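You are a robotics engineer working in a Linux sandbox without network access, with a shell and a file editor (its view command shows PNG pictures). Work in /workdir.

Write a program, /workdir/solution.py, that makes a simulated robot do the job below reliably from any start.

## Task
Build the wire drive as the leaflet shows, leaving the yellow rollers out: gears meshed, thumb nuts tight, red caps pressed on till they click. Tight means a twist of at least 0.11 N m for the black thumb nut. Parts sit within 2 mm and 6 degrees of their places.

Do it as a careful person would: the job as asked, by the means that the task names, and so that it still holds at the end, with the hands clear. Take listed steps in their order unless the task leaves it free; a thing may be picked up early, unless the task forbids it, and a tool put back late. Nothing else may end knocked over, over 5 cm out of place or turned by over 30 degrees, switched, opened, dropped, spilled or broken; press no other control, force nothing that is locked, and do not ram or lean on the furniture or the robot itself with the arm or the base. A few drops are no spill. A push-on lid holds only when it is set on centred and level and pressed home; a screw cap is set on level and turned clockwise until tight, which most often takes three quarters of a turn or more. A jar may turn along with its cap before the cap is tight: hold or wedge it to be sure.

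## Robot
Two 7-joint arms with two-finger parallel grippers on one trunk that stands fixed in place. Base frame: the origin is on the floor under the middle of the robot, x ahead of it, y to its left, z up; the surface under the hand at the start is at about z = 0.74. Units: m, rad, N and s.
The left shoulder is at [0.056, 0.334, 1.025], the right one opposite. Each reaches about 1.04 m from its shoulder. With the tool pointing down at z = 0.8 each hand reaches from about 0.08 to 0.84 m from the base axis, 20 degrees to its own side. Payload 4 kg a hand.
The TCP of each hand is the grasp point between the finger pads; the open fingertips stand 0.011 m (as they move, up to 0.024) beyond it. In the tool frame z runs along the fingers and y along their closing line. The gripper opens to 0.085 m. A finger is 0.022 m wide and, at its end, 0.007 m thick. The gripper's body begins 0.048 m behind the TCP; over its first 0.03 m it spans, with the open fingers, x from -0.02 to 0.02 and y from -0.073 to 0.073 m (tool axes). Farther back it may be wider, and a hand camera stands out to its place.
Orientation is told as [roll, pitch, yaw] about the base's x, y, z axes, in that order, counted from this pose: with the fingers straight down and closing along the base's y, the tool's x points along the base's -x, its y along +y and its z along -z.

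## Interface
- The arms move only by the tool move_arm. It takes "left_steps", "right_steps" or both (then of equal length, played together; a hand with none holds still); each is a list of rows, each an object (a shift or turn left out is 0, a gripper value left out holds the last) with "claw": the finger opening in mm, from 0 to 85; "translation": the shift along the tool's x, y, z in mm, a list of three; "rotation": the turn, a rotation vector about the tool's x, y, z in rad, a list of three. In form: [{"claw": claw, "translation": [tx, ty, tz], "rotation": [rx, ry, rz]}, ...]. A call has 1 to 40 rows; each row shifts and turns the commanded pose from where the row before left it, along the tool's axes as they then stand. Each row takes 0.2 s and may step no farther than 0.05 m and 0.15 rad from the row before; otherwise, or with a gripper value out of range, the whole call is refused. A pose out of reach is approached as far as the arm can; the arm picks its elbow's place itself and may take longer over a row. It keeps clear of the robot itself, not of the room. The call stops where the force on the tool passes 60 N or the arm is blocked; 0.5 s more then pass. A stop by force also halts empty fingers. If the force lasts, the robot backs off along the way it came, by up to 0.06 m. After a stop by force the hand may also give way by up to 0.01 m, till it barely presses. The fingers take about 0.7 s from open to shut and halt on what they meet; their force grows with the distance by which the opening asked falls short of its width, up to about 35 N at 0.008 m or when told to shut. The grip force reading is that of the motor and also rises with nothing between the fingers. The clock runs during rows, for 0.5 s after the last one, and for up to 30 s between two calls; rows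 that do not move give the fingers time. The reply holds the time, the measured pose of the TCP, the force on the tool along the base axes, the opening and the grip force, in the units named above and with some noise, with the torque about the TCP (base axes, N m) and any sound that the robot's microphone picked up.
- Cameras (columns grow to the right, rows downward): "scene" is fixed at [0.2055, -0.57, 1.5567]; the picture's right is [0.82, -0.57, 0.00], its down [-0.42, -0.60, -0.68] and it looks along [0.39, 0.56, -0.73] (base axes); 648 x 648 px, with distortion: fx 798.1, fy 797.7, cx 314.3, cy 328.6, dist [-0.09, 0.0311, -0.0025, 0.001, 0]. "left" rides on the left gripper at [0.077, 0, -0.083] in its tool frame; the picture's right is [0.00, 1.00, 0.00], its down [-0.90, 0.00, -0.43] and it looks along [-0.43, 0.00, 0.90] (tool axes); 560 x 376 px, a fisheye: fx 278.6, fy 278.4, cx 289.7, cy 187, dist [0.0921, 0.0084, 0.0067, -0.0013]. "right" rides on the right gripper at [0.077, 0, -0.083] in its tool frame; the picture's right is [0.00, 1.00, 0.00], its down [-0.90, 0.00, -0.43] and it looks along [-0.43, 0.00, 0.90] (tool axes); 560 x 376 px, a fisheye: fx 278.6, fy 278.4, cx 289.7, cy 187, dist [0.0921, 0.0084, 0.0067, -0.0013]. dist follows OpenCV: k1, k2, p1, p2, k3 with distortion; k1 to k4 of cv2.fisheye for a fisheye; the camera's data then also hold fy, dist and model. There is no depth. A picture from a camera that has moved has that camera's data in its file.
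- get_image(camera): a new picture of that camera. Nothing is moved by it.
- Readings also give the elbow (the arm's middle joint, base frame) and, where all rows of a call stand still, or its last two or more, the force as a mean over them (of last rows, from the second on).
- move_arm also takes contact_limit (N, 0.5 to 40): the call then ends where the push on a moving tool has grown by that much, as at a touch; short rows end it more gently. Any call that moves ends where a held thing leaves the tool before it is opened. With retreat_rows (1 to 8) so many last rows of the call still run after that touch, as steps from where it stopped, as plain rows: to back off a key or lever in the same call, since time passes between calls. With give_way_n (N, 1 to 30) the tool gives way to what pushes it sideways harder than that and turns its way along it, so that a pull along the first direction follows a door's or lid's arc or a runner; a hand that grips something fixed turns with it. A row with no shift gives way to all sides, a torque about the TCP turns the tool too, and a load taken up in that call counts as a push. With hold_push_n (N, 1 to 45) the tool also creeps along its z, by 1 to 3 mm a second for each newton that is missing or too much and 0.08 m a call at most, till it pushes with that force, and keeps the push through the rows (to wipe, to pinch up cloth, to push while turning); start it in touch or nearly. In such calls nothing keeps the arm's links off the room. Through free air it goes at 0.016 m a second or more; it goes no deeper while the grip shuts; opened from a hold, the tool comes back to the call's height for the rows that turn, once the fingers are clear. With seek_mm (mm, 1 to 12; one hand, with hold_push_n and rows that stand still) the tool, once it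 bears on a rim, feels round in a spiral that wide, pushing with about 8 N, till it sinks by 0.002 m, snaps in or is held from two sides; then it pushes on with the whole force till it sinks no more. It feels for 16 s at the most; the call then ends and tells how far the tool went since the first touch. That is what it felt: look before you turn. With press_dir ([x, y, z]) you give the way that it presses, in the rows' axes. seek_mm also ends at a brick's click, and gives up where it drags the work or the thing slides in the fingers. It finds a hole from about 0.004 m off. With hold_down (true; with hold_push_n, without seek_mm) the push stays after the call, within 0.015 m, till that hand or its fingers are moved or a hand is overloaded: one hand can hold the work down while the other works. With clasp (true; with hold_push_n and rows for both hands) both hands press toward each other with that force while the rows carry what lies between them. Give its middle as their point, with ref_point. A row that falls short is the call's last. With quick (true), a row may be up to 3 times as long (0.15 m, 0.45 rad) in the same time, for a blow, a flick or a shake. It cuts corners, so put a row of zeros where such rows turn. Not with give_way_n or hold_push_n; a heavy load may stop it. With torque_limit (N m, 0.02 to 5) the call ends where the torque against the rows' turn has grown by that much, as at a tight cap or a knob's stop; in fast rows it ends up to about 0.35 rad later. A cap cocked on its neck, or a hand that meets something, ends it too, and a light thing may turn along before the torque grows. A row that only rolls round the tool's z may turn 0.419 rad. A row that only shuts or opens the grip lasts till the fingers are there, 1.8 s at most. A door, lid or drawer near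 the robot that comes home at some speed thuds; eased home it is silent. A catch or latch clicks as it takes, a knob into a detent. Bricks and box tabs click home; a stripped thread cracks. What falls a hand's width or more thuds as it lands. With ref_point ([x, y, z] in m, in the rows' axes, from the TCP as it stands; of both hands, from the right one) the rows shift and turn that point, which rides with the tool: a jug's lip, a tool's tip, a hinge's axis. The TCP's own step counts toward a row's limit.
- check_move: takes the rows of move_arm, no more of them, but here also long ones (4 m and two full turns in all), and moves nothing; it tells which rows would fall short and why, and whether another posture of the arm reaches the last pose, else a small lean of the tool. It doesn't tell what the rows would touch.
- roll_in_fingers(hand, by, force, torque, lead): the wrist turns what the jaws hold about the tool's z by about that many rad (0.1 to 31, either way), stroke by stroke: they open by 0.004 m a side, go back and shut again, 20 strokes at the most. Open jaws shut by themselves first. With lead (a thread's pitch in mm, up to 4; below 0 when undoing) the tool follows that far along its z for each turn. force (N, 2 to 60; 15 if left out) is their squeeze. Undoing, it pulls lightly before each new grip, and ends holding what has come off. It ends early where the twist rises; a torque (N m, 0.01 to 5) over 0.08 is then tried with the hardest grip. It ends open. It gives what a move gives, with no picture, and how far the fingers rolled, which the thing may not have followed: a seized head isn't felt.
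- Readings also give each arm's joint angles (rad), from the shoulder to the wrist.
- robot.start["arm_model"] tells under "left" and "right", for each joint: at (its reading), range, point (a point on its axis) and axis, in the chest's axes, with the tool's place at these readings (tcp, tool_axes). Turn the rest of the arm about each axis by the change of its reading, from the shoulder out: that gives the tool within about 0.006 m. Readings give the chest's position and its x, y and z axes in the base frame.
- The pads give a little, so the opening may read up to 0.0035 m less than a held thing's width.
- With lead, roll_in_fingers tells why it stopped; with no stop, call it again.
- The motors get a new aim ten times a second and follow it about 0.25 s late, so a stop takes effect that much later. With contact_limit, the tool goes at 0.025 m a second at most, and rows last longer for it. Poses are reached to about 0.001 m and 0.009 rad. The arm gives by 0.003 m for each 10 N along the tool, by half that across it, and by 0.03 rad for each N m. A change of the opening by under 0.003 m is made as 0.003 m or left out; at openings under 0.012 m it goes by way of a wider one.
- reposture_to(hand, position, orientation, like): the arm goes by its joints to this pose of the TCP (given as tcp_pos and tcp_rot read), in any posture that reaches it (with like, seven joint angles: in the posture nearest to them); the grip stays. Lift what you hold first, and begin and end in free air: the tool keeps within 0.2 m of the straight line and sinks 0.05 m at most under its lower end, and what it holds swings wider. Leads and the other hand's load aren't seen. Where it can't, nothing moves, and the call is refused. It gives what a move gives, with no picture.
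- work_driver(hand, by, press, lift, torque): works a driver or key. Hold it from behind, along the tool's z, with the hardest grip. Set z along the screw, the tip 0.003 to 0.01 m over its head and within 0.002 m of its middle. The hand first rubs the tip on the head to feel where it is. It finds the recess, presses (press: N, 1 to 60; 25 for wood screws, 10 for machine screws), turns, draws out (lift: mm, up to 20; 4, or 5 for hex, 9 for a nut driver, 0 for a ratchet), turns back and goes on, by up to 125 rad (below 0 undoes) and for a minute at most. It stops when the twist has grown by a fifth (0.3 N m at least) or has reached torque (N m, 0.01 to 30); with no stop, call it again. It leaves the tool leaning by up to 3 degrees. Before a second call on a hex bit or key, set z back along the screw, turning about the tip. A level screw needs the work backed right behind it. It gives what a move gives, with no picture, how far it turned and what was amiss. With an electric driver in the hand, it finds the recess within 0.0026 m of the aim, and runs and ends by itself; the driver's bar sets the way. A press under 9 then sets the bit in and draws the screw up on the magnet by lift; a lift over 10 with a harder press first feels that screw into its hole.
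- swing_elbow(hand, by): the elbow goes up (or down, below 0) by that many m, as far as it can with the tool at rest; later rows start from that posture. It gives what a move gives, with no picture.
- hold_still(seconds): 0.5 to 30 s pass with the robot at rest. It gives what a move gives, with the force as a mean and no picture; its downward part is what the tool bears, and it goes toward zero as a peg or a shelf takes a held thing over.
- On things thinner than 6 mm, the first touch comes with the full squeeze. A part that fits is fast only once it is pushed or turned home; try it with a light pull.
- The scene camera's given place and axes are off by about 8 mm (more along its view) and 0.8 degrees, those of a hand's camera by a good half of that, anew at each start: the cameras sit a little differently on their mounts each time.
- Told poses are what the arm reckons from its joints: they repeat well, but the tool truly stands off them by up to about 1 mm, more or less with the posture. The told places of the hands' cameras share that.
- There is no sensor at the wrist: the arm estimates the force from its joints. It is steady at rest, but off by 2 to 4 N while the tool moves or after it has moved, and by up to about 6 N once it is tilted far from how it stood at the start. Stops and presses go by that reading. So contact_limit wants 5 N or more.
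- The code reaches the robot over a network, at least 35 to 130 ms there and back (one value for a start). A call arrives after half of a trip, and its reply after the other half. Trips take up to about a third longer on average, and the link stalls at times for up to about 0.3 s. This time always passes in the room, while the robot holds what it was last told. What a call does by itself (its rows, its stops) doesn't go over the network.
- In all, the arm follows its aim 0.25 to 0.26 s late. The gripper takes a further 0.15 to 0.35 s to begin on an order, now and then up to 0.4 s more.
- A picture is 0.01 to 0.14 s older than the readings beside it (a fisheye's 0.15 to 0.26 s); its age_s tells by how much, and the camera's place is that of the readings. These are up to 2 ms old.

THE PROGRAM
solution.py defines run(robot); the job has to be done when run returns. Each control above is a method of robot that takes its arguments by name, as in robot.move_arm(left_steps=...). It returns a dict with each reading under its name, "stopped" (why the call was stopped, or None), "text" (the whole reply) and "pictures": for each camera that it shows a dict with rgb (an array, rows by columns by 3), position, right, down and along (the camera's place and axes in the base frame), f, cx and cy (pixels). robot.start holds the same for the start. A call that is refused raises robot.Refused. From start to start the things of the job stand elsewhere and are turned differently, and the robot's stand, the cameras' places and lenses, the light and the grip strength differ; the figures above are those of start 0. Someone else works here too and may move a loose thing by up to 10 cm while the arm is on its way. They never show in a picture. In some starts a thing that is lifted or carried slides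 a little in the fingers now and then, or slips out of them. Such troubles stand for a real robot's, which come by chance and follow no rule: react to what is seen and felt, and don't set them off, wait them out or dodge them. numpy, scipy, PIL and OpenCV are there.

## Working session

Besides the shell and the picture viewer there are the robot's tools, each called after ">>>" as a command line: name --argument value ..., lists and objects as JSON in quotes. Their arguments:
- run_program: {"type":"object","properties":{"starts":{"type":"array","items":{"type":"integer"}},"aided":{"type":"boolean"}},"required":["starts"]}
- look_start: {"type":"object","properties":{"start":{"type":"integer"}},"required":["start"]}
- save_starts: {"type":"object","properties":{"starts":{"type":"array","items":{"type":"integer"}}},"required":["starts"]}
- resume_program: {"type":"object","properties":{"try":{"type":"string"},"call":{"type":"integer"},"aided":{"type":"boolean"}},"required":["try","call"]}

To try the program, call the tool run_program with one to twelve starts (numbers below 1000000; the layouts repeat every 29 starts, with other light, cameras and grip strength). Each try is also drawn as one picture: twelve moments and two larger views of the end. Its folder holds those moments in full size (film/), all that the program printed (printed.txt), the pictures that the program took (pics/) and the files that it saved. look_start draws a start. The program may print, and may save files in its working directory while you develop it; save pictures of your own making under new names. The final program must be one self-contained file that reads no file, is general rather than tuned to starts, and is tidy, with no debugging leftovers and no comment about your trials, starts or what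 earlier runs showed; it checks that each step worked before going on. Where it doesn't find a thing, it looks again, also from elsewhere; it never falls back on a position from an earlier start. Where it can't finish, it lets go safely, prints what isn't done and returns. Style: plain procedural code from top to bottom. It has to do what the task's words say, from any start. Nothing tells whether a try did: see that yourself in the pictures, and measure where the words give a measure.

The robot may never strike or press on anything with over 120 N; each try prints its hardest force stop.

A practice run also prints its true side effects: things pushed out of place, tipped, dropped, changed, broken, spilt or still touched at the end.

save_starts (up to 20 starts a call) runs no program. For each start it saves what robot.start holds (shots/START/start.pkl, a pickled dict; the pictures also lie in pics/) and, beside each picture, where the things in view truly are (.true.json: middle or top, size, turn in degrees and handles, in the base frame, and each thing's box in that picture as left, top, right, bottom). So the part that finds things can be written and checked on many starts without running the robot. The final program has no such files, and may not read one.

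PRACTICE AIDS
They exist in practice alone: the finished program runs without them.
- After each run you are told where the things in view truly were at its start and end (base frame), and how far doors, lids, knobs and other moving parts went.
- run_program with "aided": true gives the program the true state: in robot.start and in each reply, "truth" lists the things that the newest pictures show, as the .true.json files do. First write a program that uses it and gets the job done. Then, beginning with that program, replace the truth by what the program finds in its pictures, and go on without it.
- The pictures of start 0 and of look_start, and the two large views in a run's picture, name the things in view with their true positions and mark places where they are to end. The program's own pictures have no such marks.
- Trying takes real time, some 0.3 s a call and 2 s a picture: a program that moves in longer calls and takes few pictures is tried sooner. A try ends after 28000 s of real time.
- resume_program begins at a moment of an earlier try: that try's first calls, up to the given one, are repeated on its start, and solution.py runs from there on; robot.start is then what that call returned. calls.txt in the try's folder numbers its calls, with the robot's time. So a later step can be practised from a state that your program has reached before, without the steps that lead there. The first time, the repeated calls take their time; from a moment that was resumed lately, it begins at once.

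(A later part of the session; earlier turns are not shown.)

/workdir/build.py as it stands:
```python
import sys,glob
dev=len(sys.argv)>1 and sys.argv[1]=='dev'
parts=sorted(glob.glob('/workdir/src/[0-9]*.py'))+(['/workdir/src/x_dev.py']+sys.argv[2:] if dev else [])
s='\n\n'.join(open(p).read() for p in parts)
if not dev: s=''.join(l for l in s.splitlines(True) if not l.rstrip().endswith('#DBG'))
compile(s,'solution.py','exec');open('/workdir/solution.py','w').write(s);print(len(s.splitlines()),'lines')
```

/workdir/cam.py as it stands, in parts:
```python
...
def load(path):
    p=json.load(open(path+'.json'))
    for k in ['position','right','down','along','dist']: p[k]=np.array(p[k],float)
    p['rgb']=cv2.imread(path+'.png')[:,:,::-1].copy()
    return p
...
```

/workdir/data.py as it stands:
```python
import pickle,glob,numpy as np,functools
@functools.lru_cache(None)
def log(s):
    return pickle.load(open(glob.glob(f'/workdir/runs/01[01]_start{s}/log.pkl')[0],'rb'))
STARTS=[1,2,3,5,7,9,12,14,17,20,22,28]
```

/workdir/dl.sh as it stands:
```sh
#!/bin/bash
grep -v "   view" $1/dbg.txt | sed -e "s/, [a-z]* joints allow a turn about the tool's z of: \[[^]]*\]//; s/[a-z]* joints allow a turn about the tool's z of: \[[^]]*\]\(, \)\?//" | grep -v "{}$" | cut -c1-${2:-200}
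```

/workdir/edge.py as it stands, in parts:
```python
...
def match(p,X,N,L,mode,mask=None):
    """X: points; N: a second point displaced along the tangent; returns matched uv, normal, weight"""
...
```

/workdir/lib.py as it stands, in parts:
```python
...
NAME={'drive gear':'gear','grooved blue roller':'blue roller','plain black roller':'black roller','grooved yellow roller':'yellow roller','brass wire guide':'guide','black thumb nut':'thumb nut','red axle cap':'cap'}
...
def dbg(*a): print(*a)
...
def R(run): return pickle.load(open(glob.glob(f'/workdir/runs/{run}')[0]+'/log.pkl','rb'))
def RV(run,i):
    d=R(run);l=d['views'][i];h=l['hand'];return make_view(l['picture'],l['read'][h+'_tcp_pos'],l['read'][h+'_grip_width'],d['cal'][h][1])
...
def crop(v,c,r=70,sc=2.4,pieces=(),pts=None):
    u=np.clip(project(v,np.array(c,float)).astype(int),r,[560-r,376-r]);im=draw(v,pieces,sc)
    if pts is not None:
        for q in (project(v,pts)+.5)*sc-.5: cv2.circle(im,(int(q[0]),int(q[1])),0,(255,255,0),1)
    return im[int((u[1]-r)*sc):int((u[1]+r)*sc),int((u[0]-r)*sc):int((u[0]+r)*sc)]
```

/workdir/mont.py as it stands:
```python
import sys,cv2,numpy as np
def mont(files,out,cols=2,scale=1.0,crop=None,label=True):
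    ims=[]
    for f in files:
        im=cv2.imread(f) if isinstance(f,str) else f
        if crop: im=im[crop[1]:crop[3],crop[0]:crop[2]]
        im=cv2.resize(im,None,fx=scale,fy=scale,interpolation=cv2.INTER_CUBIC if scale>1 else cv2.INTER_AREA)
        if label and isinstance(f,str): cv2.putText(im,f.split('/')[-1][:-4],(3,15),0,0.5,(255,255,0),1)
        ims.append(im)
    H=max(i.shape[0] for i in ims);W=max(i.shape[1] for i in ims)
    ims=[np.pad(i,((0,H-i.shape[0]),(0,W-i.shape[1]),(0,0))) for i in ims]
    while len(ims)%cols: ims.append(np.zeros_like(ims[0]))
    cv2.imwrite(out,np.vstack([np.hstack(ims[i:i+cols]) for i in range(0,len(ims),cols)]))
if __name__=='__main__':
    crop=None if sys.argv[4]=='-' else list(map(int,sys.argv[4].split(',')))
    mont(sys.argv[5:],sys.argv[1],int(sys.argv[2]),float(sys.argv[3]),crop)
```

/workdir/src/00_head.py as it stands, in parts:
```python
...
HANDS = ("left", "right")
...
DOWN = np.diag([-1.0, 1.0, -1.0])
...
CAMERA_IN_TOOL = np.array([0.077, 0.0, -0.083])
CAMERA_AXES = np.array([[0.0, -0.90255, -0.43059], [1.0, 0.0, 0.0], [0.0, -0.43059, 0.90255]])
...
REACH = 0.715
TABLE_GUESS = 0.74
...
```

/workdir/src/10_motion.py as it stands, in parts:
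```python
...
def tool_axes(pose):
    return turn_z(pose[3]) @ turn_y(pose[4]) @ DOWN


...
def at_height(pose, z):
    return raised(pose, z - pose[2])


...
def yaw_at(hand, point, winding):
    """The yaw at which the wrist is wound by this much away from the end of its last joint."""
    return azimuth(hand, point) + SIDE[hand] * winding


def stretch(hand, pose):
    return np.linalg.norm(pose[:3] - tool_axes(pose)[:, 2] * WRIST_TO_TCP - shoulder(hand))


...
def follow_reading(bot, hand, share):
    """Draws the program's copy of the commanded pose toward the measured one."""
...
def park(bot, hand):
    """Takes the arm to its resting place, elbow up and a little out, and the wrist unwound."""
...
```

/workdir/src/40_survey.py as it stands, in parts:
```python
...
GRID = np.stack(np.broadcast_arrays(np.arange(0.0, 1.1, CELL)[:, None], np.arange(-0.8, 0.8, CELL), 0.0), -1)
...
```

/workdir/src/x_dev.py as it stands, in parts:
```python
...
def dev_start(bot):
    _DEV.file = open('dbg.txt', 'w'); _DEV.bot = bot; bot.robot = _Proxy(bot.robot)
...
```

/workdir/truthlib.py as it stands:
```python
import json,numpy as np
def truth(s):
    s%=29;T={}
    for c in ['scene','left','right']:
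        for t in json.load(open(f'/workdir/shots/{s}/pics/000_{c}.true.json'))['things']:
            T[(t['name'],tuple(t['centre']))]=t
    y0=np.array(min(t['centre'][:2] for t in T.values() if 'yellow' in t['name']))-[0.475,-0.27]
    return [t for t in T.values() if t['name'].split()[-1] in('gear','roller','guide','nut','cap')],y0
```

```bash
cd /workdir && ./dl.sh runs/020_start7 210 | grep -v "part " | awk '$1>340 && $1<398' | cut -c1-190 | head -30; ./dl.sh runs/020_start7 210 | grep -B4 -A2 "left the tool" | tail -22 | cut -c1-170;  ./dl.sh runs/020_start3 210 | tail -22 | cut -c1-170; grep -l "in fingers" runs/020*/dbg.txt | while read f; do echo $f $(grep -c "^ *[0-9.]* in fingers" $f); done
```

```text
 342.9 gap 0.100 [ 0.07  -0.008] [-2.2, -0.4, 2.4]
 342.9 dev in fingers black roller [0.249 0.042 0.539] tilt 0.184 0.769 0.336
 347.8 inspect ('black roller', 18, -30, 8, 8) [ 0.537 -0.18  -0.093] 0.000 0.663
 347.8 PICK guide left [0.514 0.271 0.781 1.56  0.   ] direct True free 6.000 cost 0.703
 361.5 aim guide guide [513.874 266.596 753.675] [-0.492 -4.376 -0.564] yaw 1.538 fit 0.908 score 0.504 {guide: 2.916}
 365.4 down err [0.126 0.304 0.127]
 366.8 held 0.012 offset [-0.87  -0.188 26.728] shift [-1.118  0.04   0.002] twist -0.017 fit 0.822
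 366.8    call 214 move_arm {stopped: stopped in row 5 (left hand): the held thing left the tool; the commanded pose is now the measured one, stopped in row 5 (left hand): the held thing lef
 377.2 PICK guide left [0.441 0.351 0.78  0.78  0.   ] direct True free 6.000 cost 0.341
 383.8 aim guide guide [441.512 350.552 753.675] [ 0.452 -0.185  0.   ] yaw 0.848 fit 0.737 score 0.404 {guide: 1.472}
 387.2 down err [-0.212 -0.052 -0.473]
 388.6 held 0.012 offset [-1.097 -0.494 25.921] shift [-1.303 -0.47  -0.005] twist -0.046 fit 0.564
 390.3 place ('guide', 0, 0, 8, 8) [ 0.574 -0.011  0.834  1.615  0.   ] free 6.000 cost 0.600
 394.2 entry err [ 0.186 -0.087 29.404] [0.001, 0.0, 1.611]
 394.2    call 231 move_arm {stopped: stopped in row 15 (left hand): the force on the tool changed by as much as was asked; the commanded pose now lies on the row's line, as far along as the
 397.8 gap 8.904 [0.186 0.213] [-0.1, 1.1, 0.9]
 397.8 in fingers [0.175 0.401 5.361] tilt 9.162 0.809 0.474
 397.8 set down [0.399 0.02  0.78  0.26  0.   ]
 361.5 aim guide guide [513.874 266.596 753.675] [-0.492 -4.376 -0.564] yaw 1.538 fit 0.908 score 0.504 {guide: 2.916}
 365.4 down err [0.126 0.304 0.127]
 366.8 held 0.012 offset [-0.87  -0.188 26.728] shift [-1.118  0.04   0.002] twist -0.017 fit 0.822
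 366.8    call 214 move_arm {stopped: stopped in row 5 (left hand): the held thing left the tool; the commanded pose is now the measured one, stopped in row 5 (left hand)
 377.2 PICK guide left [0.441 0.351 0.78  0.78  0.   ] direct True free 6.000 cost 0.341
 383.8 aim guide guide [441.512 350.552 753.675] [ 0.452 -0.185  0.   ] yaw 0.848 fit 0.737 score 0.404 {guide: 1.472}
--
 576.9 PICK guide left [0.402 0.021 0.78  0.26  0.   ] direct True free 6.000 cost 0.301
 582.5 aim guide guide [400.13   20.608 753.675] [-1.657 -0.159  0.   ] yaw 0.257 fit 0.730 score 0.489 {guide: 2.492}
 585.9 down err [-0.43  -0.208 -0.873]
 587.1 held 0.012 offset [-1.544  0.295 26.525] shift [-1.004  0.274 -0.001] twist 0.006 fit 0.480
 587.1    call 342 move_arm {stopped: stopped in row 4 (left hand): the held thing left the tool; the commanded pose is now the measured one, stopped in row 4 (left hand)
 593.9 PICK guide left [0.394 0.018 0.78  0.26  0.   ] direct True free 6.000 cost 0.302
 600.2 aim guide guide [390.246  17.271 753.675] [-3.847 -0.746  0.   ] yaw 0.371 fit 0.697 score 0.449 {guide: 2.081}
--
 610.1    call 357 move_arm {stopped: stopped in row 16 (left hand): the force on the tool changed by as much as was asked; the commanded pose now lies on the row's line,
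 613.9 gap 9.101 [ 1.06 -0.38] [-0.6, 0.4, 0.1]
 613.9 in fingers [ 1.854 -0.393  5.756] tilt 6.866 0.770 0.474
 613.9 set down [0.399 0.019 0.78  0.26  0.   ]
 618.6    call 361 move_arm {stopped: stopped in row 13 (left hand): the held thing left the tool; the commanded pose is now the measured one, stopped in row 13 (left han
 626.5 PICK guide left [0.399 0.029 0.78  2.08  0.   ] direct True free 6.000 cost 0.571
 634.8 aim guide guide [406.199  25.112 753.675] [ 7.344 -4.257  0.   ] yaw 0.416 fit 0.423 score 0.184 {guide: 0.349}
 492.5 set down [0.38  0.16  0.775 0.52  0.   ]
 501.7    call 274 move_arm {stopped: stopped in row 7 (left hand): the force on the tool changed by as much as was asked; the commanded pose now lies on the row's line, 
 507.2 PICK gear left [0.381 0.16  0.775 0.52  0.   ] direct True free 6.000 cost 1.653
 513.3 aim gear gear [380.634 159.911 749.656] [-0.317 -0.205  0.   ] yaw 0.033 fit 0.870 score 0.368 {gear: 1.540}
 517.1 down err [-0.034 -0.011  0.367]
 518.4 held 0.019 offset [-0.317 -0.236 25.344] shift [-0.283 -0.189 -0.   ] twist -0.000 fit 0.762
 520.1 place ('gear', -18, -30, 0, 0) [0.507 0.06  0.821 2.107 0.   ] free 5.437 cost 3.304
 524.4 entry err [-0.295 -0.092 39.3  ] [-0.002, 0.0, 2.11]
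 524.4    call 288 move_arm {stopped: stopped in row 13 (left hand): the force on the tool changed by as much as was asked; the commanded pose now lies on the row's line,
 527.7 gap 19.800 [ 0.505 -0.592] [-1.3, 1.8, -1.2]
 527.7 in fingers [ 0.453 -0.573 19.569] tilt 0.857 0.702 0.300
 527.7 set down [0.38  0.16  0.775 0.52  0.   ]
 542.2 PICK gear left [0.38  0.16  0.775 0.52  0.   ] direct True free 6.000 cost 1.653
 548.3 aim gear gear [380.021 159.833 749.656] [-0.06   0.242  0.   ] yaw 0.026 fit 0.887 score 0.411 {gear: 1.715}
 552.1 down err [-0.221  0.367  0.067]
 553.5 held 0.019 offset [-0.046 -0.179 24.845] shift [ 0.085  0.386 -0.001] twist 0.001 fit 0.731
 555.2 place ('gear', -18, -30, 0, 0) [0.507 0.06  0.821 2.121 0.   ] free 5.437 cost 3.304
 559.5 entry err [-0.008  0.048 38.6  ] [-0.002, -0.002, 2.121]
 559.5    call 307 move_arm {stopped: stopped in row 13 (left hand): the force on the tool changed by as much as was asked; the commanded pose now lies on the row's line,
 562.8 gap 19.800 [ 0.492 -0.152] [-0.5, 1.2, -0.5]
 562.8 in fingers [ 0.443 -0.022 19.324] tilt 1.207 0.690 0.308
 562.8 set down [0.38  0.16  0.775 0.52  0.   ]
runs/020_start1/dbg.txt 0
runs/020_start12/dbg.txt 0
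runs/020_start28/dbg.txt 1
runs/020_start3/dbg.txt 12
runs/020_start5/dbg.txt 2
runs/020_start7/dbg.txt 11
runs/020_start9/dbg.txt 0
```

```bash
cd /workdir && cat > t_x.py <<'E'
from lib import *
ims=[]
for run in ['020_start7']:
    vs=R(run)['views']
    for i,l in enumerate(vs):
        if len(l['built'])==8: 
            t=[t for t in l['truth'] if 'guide' in t['name']]
            if len(ims)<12 and t:
                print(i,l['by'][-1],t[0]['centre'],t[0]['tilt'],t[0]['yaw']);v=RV(run,i);ims.append(crop(v,t[0]['centre'],45,3))
mont(ims,'v/x.png',4)
E
python3 t_x.py
```

```text
56 aim [0.513, 0.268, 0.754] 0 -93.0
57 pick_up [0.514, 0.269, 0.754] 0 -92.0
58 look_from [0.443, 0.352, 0.75] 90 -133.0
59 look_from [0.443, 0.352, 0.75] 90 -133.0
60 aim [0.443, 0.352, 0.75] 90 -133.0
61 pick_up [0.443, 0.353, 0.75] 90 -26.0
62 in_fingers [0.574, -0.009, 0.813] 90 72.0
63 set_down [0.401, 0.021, 0.75] 90 -165.0
64 aim [0.401, 0.021, 0.75] 90 -165.0
65 pick_up [0.401, 0.021, 0.75] 90 -74.0
66 in_fingers [0.576, -0.008, 0.813] 90 165.0
67 set_down [0.402, 0.02, 0.75] 90 -165.0
```

View /workdir/v/x.png

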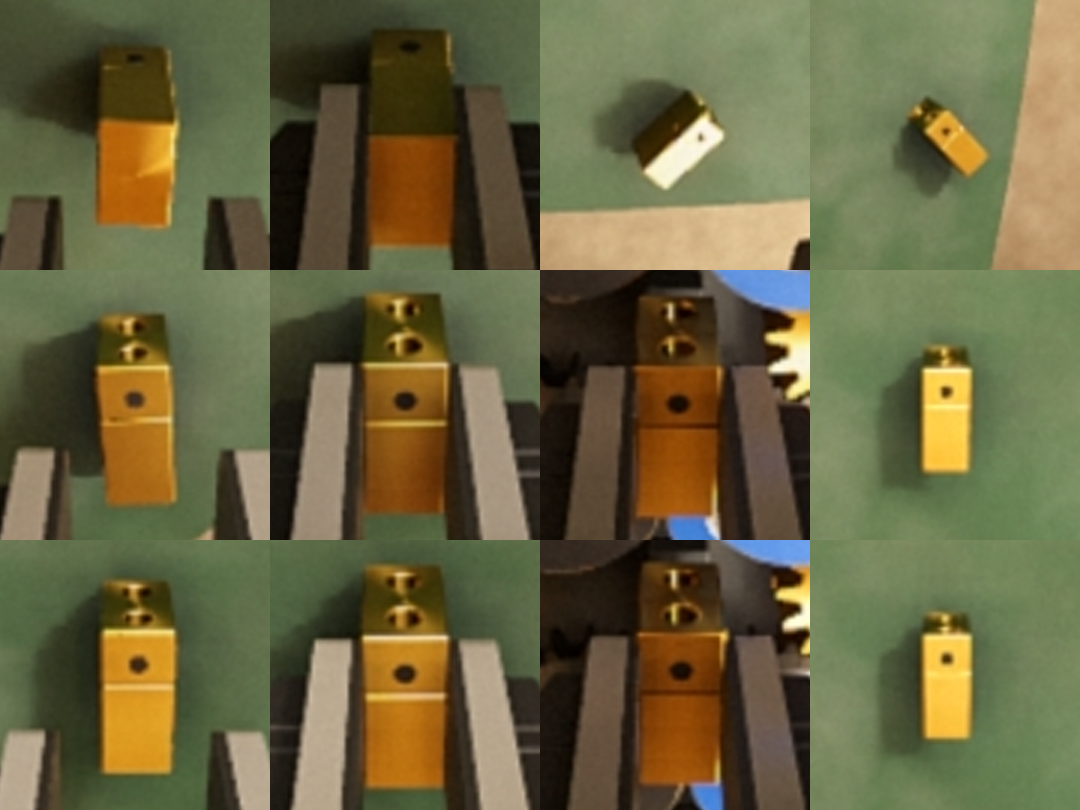

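```bash
cd /workdir && cat > drops.py <<'E'
from lib import *
import re,ast
def all_drops(pat='020'):
    out=[]
    for f in sorted(glob.glob(f'runs/{pat}_start*/dbg.txt')):
        run=f.split('/')[1]
        for l in open(f):
            m=re.match(r'.*DROP (\d+) (\d+) .*?(\[\{.*\}\])$',l)
            if m:
                t=ast.literal_eval(m[3])[0];out.append((run,list(range(int(m[1]),int(m[2]))),NAME[t['name']],t))
    return out
E
cat > t_x.py <<'E'
from drops import *
D=[d for d in all_drops() if len(d[1])>1]
for part,sel in (('a',[d for d in D if d[2] in('thumb nut',)]),('b',[d for d in D if d[2] in('cap','guide')]),('c',[d for d in D if d[2] in('gear',)])):
    ims=[]
    for run,idx,nm,t in sel:
        print(part,run,idx[0],nm,t['centre'],t['tilt'])
        for i in idx[1:]:
            v=RV(run,i);v.rgb=255*(v.rgb/255)**.65;ims.append(crop(v,t['centre'],38 if part!='c' else 48,2 if part!='c' else 1.6))
    mont(ims,f'v/x{part}.png',8)
E
python3 t_x.py
```

```text
a 020_start1 54 thumb nut [0.557, 0.12, 0.826] 0
a 020_start2 46 thumb nut [0.553, 0.039, 0.798] 90
a 020_start28 61 thumb nut [0.613, 0.186, 0.752] 90
a 020_start5 66 thumb nut [0.576, 0.066, 0.818] 91
a 020_start5 107 thumb nut [0.473, 0.124, 0.752] 90
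a 020_start9 61 thumb nut [0.648, 0.306, 0.752] 90
a 020_start9 68 thumb nut [0.607, -0.04, 0.826] 0
b 020_start1 47 guide [0.577, 0.069, 0.806] 146
b 020_start1 61 cap [0.617, 0.094, 0.792] 180
b 020_start2 53 cap [0.708, 0.025, 0.751] 90
b 020_start28 54 guide [0.616, 0.042, 0.805] 44
b 020_start28 70 cap [0.637, 0.059, 0.824] 50
b 020_start5 87 cap [0.769, 0.126, 0.746] 180
b 020_start9 75 cap [0.632, 0.012, 0.815] 22
b 020_start9 82 cap [0.626, -0.226, 0.751] 90
c 020_start1 33 gear [0.59, 0.04, 0.805] 98
c 020_start1 74 gear [0.634, 0.093, 0.793] 25
c 020_start2 22 gear [0.579, 0.011, 0.799] 132
c 020_start2 29 gear [0.557, -0.04, 0.796] 0
c 020_start2 39 gear [0.592, -0.043, 0.813] 21
c 020_start2 60 gear [0.555, 0.018, 0.815] 16
c 020_start28 31 gear [0.646, 0.07, 0.813] 19
c 020_start28 41 gear [0.626, 0.01, 0.806] 92
```

View /workdir/v/xa.png

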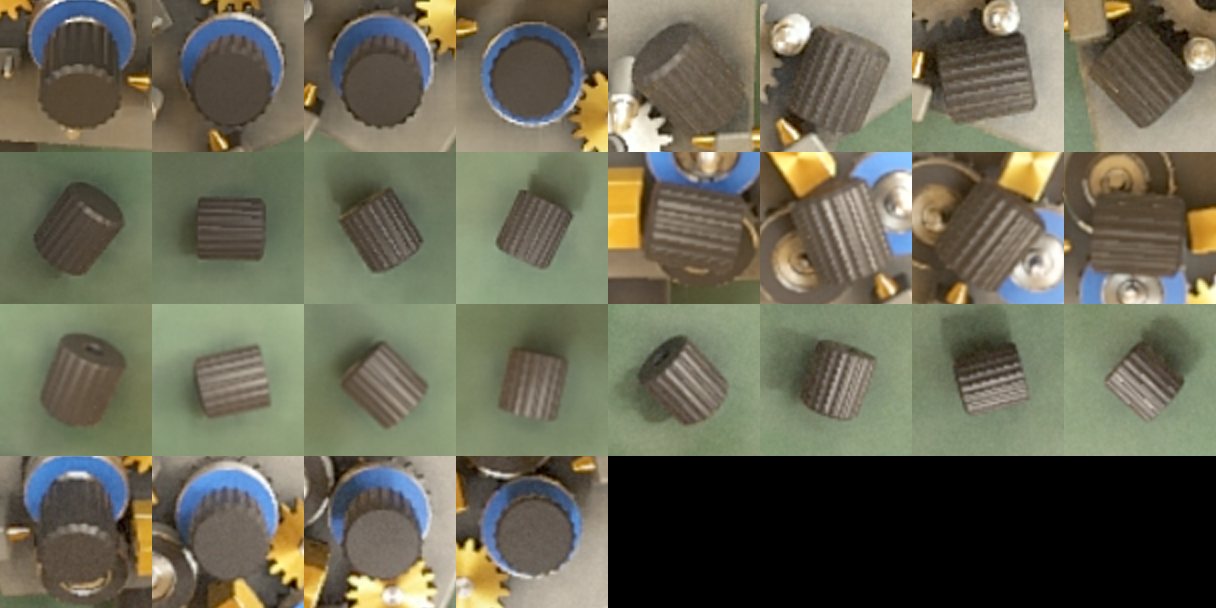

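View /workdir/v/xb.png

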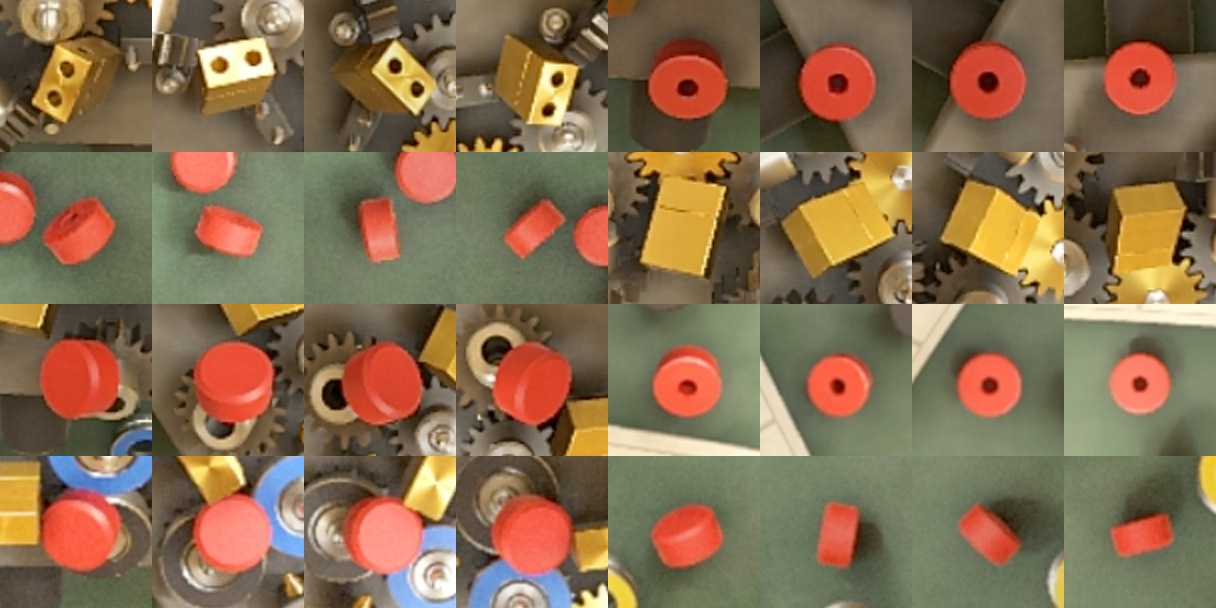

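View /workdir/v/xc.png

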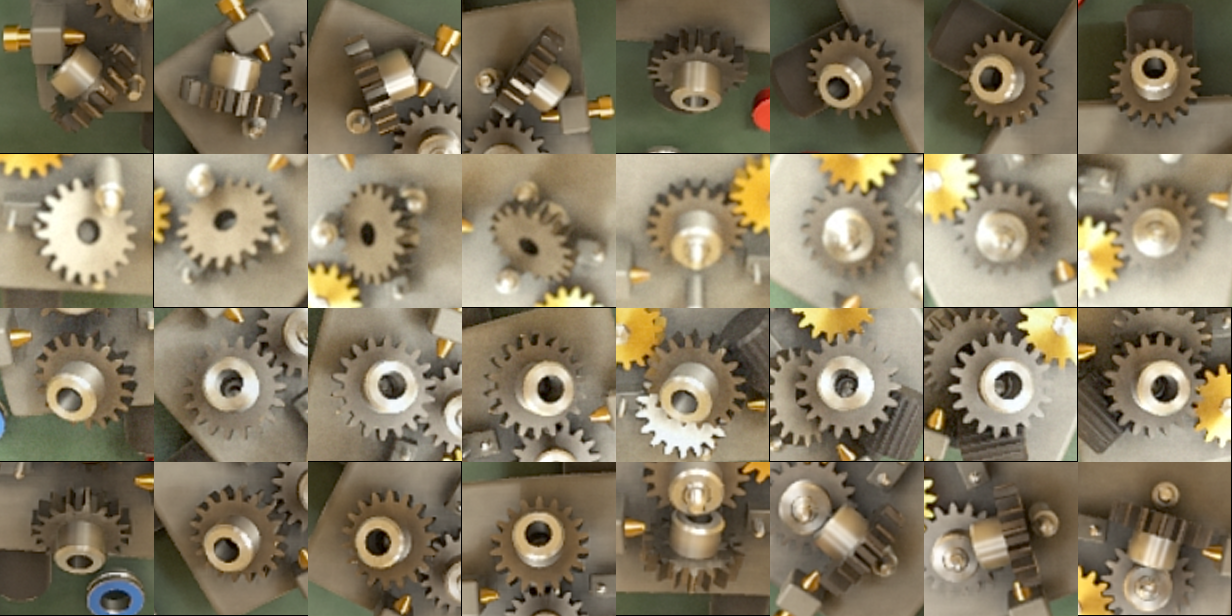

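```bash
cd /workdir && cat > exp/kin.py <<'E'
def _run(robot):
    arms = {hand: SimpleNamespace(position=np.zeros(3), axes=DOWN, pose=np.zeros(5), plate=None, mount=np.r_[CAMERA_IN_TOOL @ CAMERA_AXES, 0.0, 0.0, 0.0]) for hand in HANDS}
    bot = SimpleNamespace(robot=robot, read=robot.start, arm=arms, table=TABLE_GUESS, busy=None, held=None, parts=[], built=[], bare=np.zeros(GRID.shape[:2], bool), pinion_tooth=0.0)
    dev_start(bot)
    for hand in HANDS:
        follow_reading(bot, hand, 1); park(bot, hand)
    hand = 'left'; arm = bot.arm[hand]; out = []
    for pt in [(.36, .2), (.42, .05), (.5, .25), (.58, .12), (.7, .2), (.5, -.1)]:
        for w in (.3, .9, 1.5, 2.1, 2.7, 3.3, 3.9, 4.5):
            for lean in (-.65, -.45, .45, .7, 1.0):
                pose = np.array([*pt, .88, yaw_at(hand, pt, w), lean]); low = at_height(pose, .765)
                if max(stretch(hand, pose), stretch(hand, low)) > REACH + .01: out.append((pt, w, lean, stretch(hand, low), None)); continue
                p, a, rows = arm.position, arm.axes, []
                for q in [arm.pose + s * (pose - arm.pose) for s in np.linspace(0, 1, 11)[1:]] + [low]:
                    b = tool_axes(q); rows.append({'translation': (1000 * (q[:3] - p) @ a).tolist(), 'rotation': Rotation.from_matrix(a.T @ b).as_rotvec().tolist()}); p, a = q[:3], b
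                r = robot.check_move(left_steps=rows)
                out.append((pt, w, lean, stretch(hand, low), r['text']))
    pickle.dump(out, open('kin.pkl', 'wb'))
    print({k: str(v)[:300] for k, v in r.items() if not k.startswith(('left_', 'right_', 'chest'))})
    print([(j['range']) for j in robot.start['arm_model']['left']['joints']] if 'joints' in robot.start['arm_model']['left'] else str(robot.start['arm_model']['left'])[:900])
E
python3 build.py dev exp/kin.py
```

```text
1294 lines
```

>>> run_program --starts '[0]' --aided true

```text
start 0: the program ran to its end; ended at 23 s after 210 calls; force stops 0; side effects: none; picture: runs/021_start0/film.png
truly, at the start (base frame, m): drive gear middle [0.686, 0.061, 0.75], turned -128.0 degrees; grooved blue roller middle [0.556, -0.17, 0.746], turned -15.0 degrees; drive gear middle [0.593, -0.091, 0.75], turned -74.0 degrees; grooved blue roller middle [0.622, -0.179, 0.746], turned 104.0 degrees; drive gear middle [0.578, 0.137, 0.75], turned 112.0 degrees; plain black roller middle [0.714, -0.274, 0.746], turned 148.0 degrees; drive gear middle [0.431, 0.276, 0.75], turned -129.0 degrees; plain black roller middle [0.368, -0.142, 0.746], turned 18.0 degrees; brass wire guide middle [0.648, 0.157, 0.754], turned -2.0 degrees; black thumb nut middle [0.643, 0.252, 0.753], turned 19.0 degrees; red axle cap middle [0.458, -0.132, 0.746], turned 65.0 degrees; black thumb nut middle [0.704, -0.02, 0.753], turned -7.0 degrees; red axle cap middle [0.422, -0.081, 0.746], turned -156.0 degrees; grooved yellow roller middle [0.475, -0.27, 0.746], turned -90.0 degrees; grooved yellow roller middle [0.543, -0.27, 0.746], turned -90.0 degrees
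truly, at the end (base frame, m): drive gear middle [0.686, 0.061, 0.75], turned -128.0 degrees; grooved blue roller middle [0.556, -0.17, 0.746], turned -15.0 degrees; drive gear middle [0.593, -0.091, 0.75], turned -74.0 degrees; grooved blue roller middle [0.622, -0.179, 0.746], turned 104.0 degrees; drive gear middle [0.578, 0.137, 0.75], turned 112.0 degrees; plain black roller middle [0.714, -0.274, 0.746], turned 148.0 degrees; drive gear middle [0.431, 0.276, 0.75], turned -129.0 degrees; plain black roller middle [0.368, -0.142, 0.746], turned 18.0 degrees; brass wire guide middle [0.648, 0.157, 0.754], turned -2.0 degrees; black thumb nut middle [0.643, 0.252, 0.753], turned 19.0 degrees; red axle cap middle [0.458, -0.132, 0.746], turned 65.0 degrees; black thumb nut middle [0.704, -0.02, 0.753], turned -7.0 degrees; red axle cap middle [0.422, -0.081, 0.746], turned -156.0 degrees; silver nozzle middle [0.5, -0.58, 0.897], turned -90.0 degrees; burnt insulator middle [0.48, -0.47, 0.746], turned -90.0 degrees; grooved yellow roller middle [0.475, -0.27, 0.746], turned -90.0 degrees
{'stopped': 'None', 'text': 'every row is in reach', 'every row is in reach': '', 'truth': "[{'name': 'drive gear', 'centre': [0.686, 0.061, 0.75], 'size': [0.039, 0.039, 0.02], 'yaw': -128.0, 'tilt': 0, 'foot_top_z': [0.74, 0.76]}, {'name': 'grooved blue roller', 'centre': [0.556, -0.17, 0.746], 'size': [0.036, 0.036, 0.012], 'yaw': -15.0, 'tilt': 0, 'foot_top_z': [0.74, 0.752]}, {'name':", 'pictures': '{}'}
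{'at': [-0.76794, 0.44523, -1.26728, 1.51041, 0.42412, 1.49697, 2.63876], 'range': [[-3.05433, 3.05433], [-2.19911, 2.19911], [-3.05433, 3.05433], [0.03491, 2.53073], [-3.05433, 3.05433], [-2.04204, 2.04204], [-3.05433, 3.05433]], 'point': [[0.06, 0.33, -0.1284], [0.0563, 0.3339, 0.0], [0.117, 0.4014, 0.1899], [0.1796, 0.4592, 0.3824], [0.3591, 0.3539, 0.3696], [0.4516, 0.3029, 0.3617], [0.4515, 0.3027, 0.1943]], 'axis': [[0.0, 0.0, -1.0], [-0.6947, 0.7193, 0.0], [0.3098, 0.2992, 0.9025], [0.4119, 0.8133, -0.411], [0.8741, -0.4801, -0.074], [0.4813, 0.8765, -0.0007], [-0.0005, -0.0005, -1.0]], 'slides': [False, False, False, False, False, False, False], 'tcp': [0.4514, 0.3026, 0.0522], 'tool_axes': [[-1.0, -0.0007, 0.0005], [-0.0007, 1.0, -0.0005], [-0.0005, -0.0005, -1.0]]}
real 33 s, clock 5, pictures 0
```

```bash
cd /workdir && python3 - <<'E'
import pickle,collections,re
o=pickle.load(open('runs/021_start0/kin.pkl','rb'))
pts=list(dict.fromkeys(x[0] for x in o))
for pt in pts:
    print(pt)
    for lean in (-.65,-.45,.45,.7,1.0):
        print('  %5.2f'%lean,' '.join('%s%.2f'%('-' if x[4] is None else ' ' if x[4].startswith('every') else 'X',x[3]) for x in o if x[0]==pt and x[2]==lean))
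for x in [x for x in o if x[4] and not x[4].startswith('every')][::4]: print(x[:3],x[4][:260])
E
```

```text
(0.36, 0.2)
  -0.65 X0.16  0.26  0.37  0.45  0.50  0.51  0.48  0.41
  -0.45 X0.20  0.27  0.35  0.41  0.45  0.46  0.44  0.38
   0.45  0.46  0.42  0.36  0.28 X0.21 X0.20  0.25  0.33
   0.70  0.52  0.48  0.40  0.29 X0.17 X0.14 X0.23  0.35
   1.00  0.59  0.54  0.44  0.31 X0.17 X0.12 X0.24 X0.38
(0.42, 0.05)
  -0.65  0.28  0.37  0.48  0.57  0.63  0.64  0.61  0.53
  -0.45  0.33  0.39  0.47  0.54  0.58  0.59  0.56  0.50
   0.45  0.59  0.55  0.48  0.41  0.34  0.32  0.37  0.45
   0.70  0.65  0.60  0.51  0.40  0.29  0.26  0.34  0.46
   1.00 X0.72  0.66  0.55  0.41  0.26 X0.22 X0.33  0.48
(0.5, 0.25)
  -0.65  0.27  0.36  0.47  0.57  0.62  0.63  0.60  0.52
  -0.45  0.32  0.38  0.46  0.53  0.57  0.58  0.55  0.49
   0.45  0.58  0.54  0.48  0.40  0.33  0.32  0.36  0.44
   0.70  0.64  0.59  0.50  0.39  0.28  0.25  0.33  0.45
   1.00 X0.71  0.65  0.54  0.40  0.26 X0.22 X0.33  0.48
(0.58, 0.12)
  -0.65  0.39  0.47  0.58  0.68 -0.73 -0.75  0.71  0.63
  -0.45  0.43  0.49  0.57  0.64  0.69  0.69  0.67  0.60
   0.45  0.69  0.65  0.59  0.51  0.44  0.43  0.47  0.55
   0.70 -0.75  0.70  0.61  0.49  0.39  0.37  0.44  0.55
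   1.00 -0.82 -0.76  0.64  0.49  0.36  0.32  0.42  0.57
(0.7, 0.2)
  -0.65  0.48  0.56  0.67 -0.77 -0.83 -0.84 -0.80  0.72
  -0.45  0.53  0.58  0.66 -0.73 -0.78 -0.79 -0.76  0.69
   0.45 -0.78 -0.74  0.68  0.60  0.53  0.52  0.56  0.64
   0.70 -0.85 -0.79  0.70  0.58  0.48  0.46  0.53  0.64
   1.00 -0.91 -0.85 -0.73  0.58  0.44  0.41  0.51  0.66
(0.5, -0.1)
  -0.65  0.44  0.52  0.63 -0.73 -0.79 -0.80 -0.76  0.68
  -0.45  0.49  0.54  0.62  0.69 -0.74 -0.75 -0.72  0.66
   0.45 -0.75  0.71  0.64  0.56  0.50  0.48  0.53  0.60
   0.70 -0.81 -0.76  0.66  0.54  0.44  0.42  0.49  0.61
   1.00 -0.87 -0.81  0.69  0.54  0.41  0.37  0.47  0.62
((0.36, 0.2), 0.3, -0.65) left hand would fall short: row 9, 10, 11 (row 9: joint 4 at its end (1 is at the shoulder); short by 0.024 m and 0.122 rad; no clear posture reaches the last pose from here; it does with the tool turned by [0.175, 0.175, 0.105] rad about the base axes)
((0.36, 0.2), 2.7, 1.0) left hand would fall short: row 9, 10, 11 (row 9: joint 4 at its end (1 is at the shoulder); short by 0.02 m and 0.14 rad; no clear posture reaches the last pose from here; it does with the tool turned by [-0.209, -0.052, -0.157] rad about the base axes)
((0.36, 0.2), 3.9, 0.7) left hand would fall short: row 8, 9, 10, 11 (row 8: joint 4 at its end (1 is at the shoulder); short by 0.025 m and 0.262 rad; no clear posture reaches the last pose from here; it does with the tool turned by [0.192, 0.07, 0.175] rad about the base axes)
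((0.42, 0.05), 3.3, 1.0) left hand would fall short: row 8, 9, 10, 11 (row 8: joint 4, 7 at its end (1 is at the shoulder); short by 0.013 m and 0.07 rad; no clear posture reaches the last pose from here; it does with the tool turned by [0.122, -0.07, 0.227] rad about the base axes)
((0.5, 0.25), 3.9, 1.0) left hand would fall short: row 8, 9, 10, 11 (row 8: joint 4, 7 at its end (1 is at the shoulder); short by 0.024 m and 0.262 rad; another posture of the arm reaches the last pose)
```

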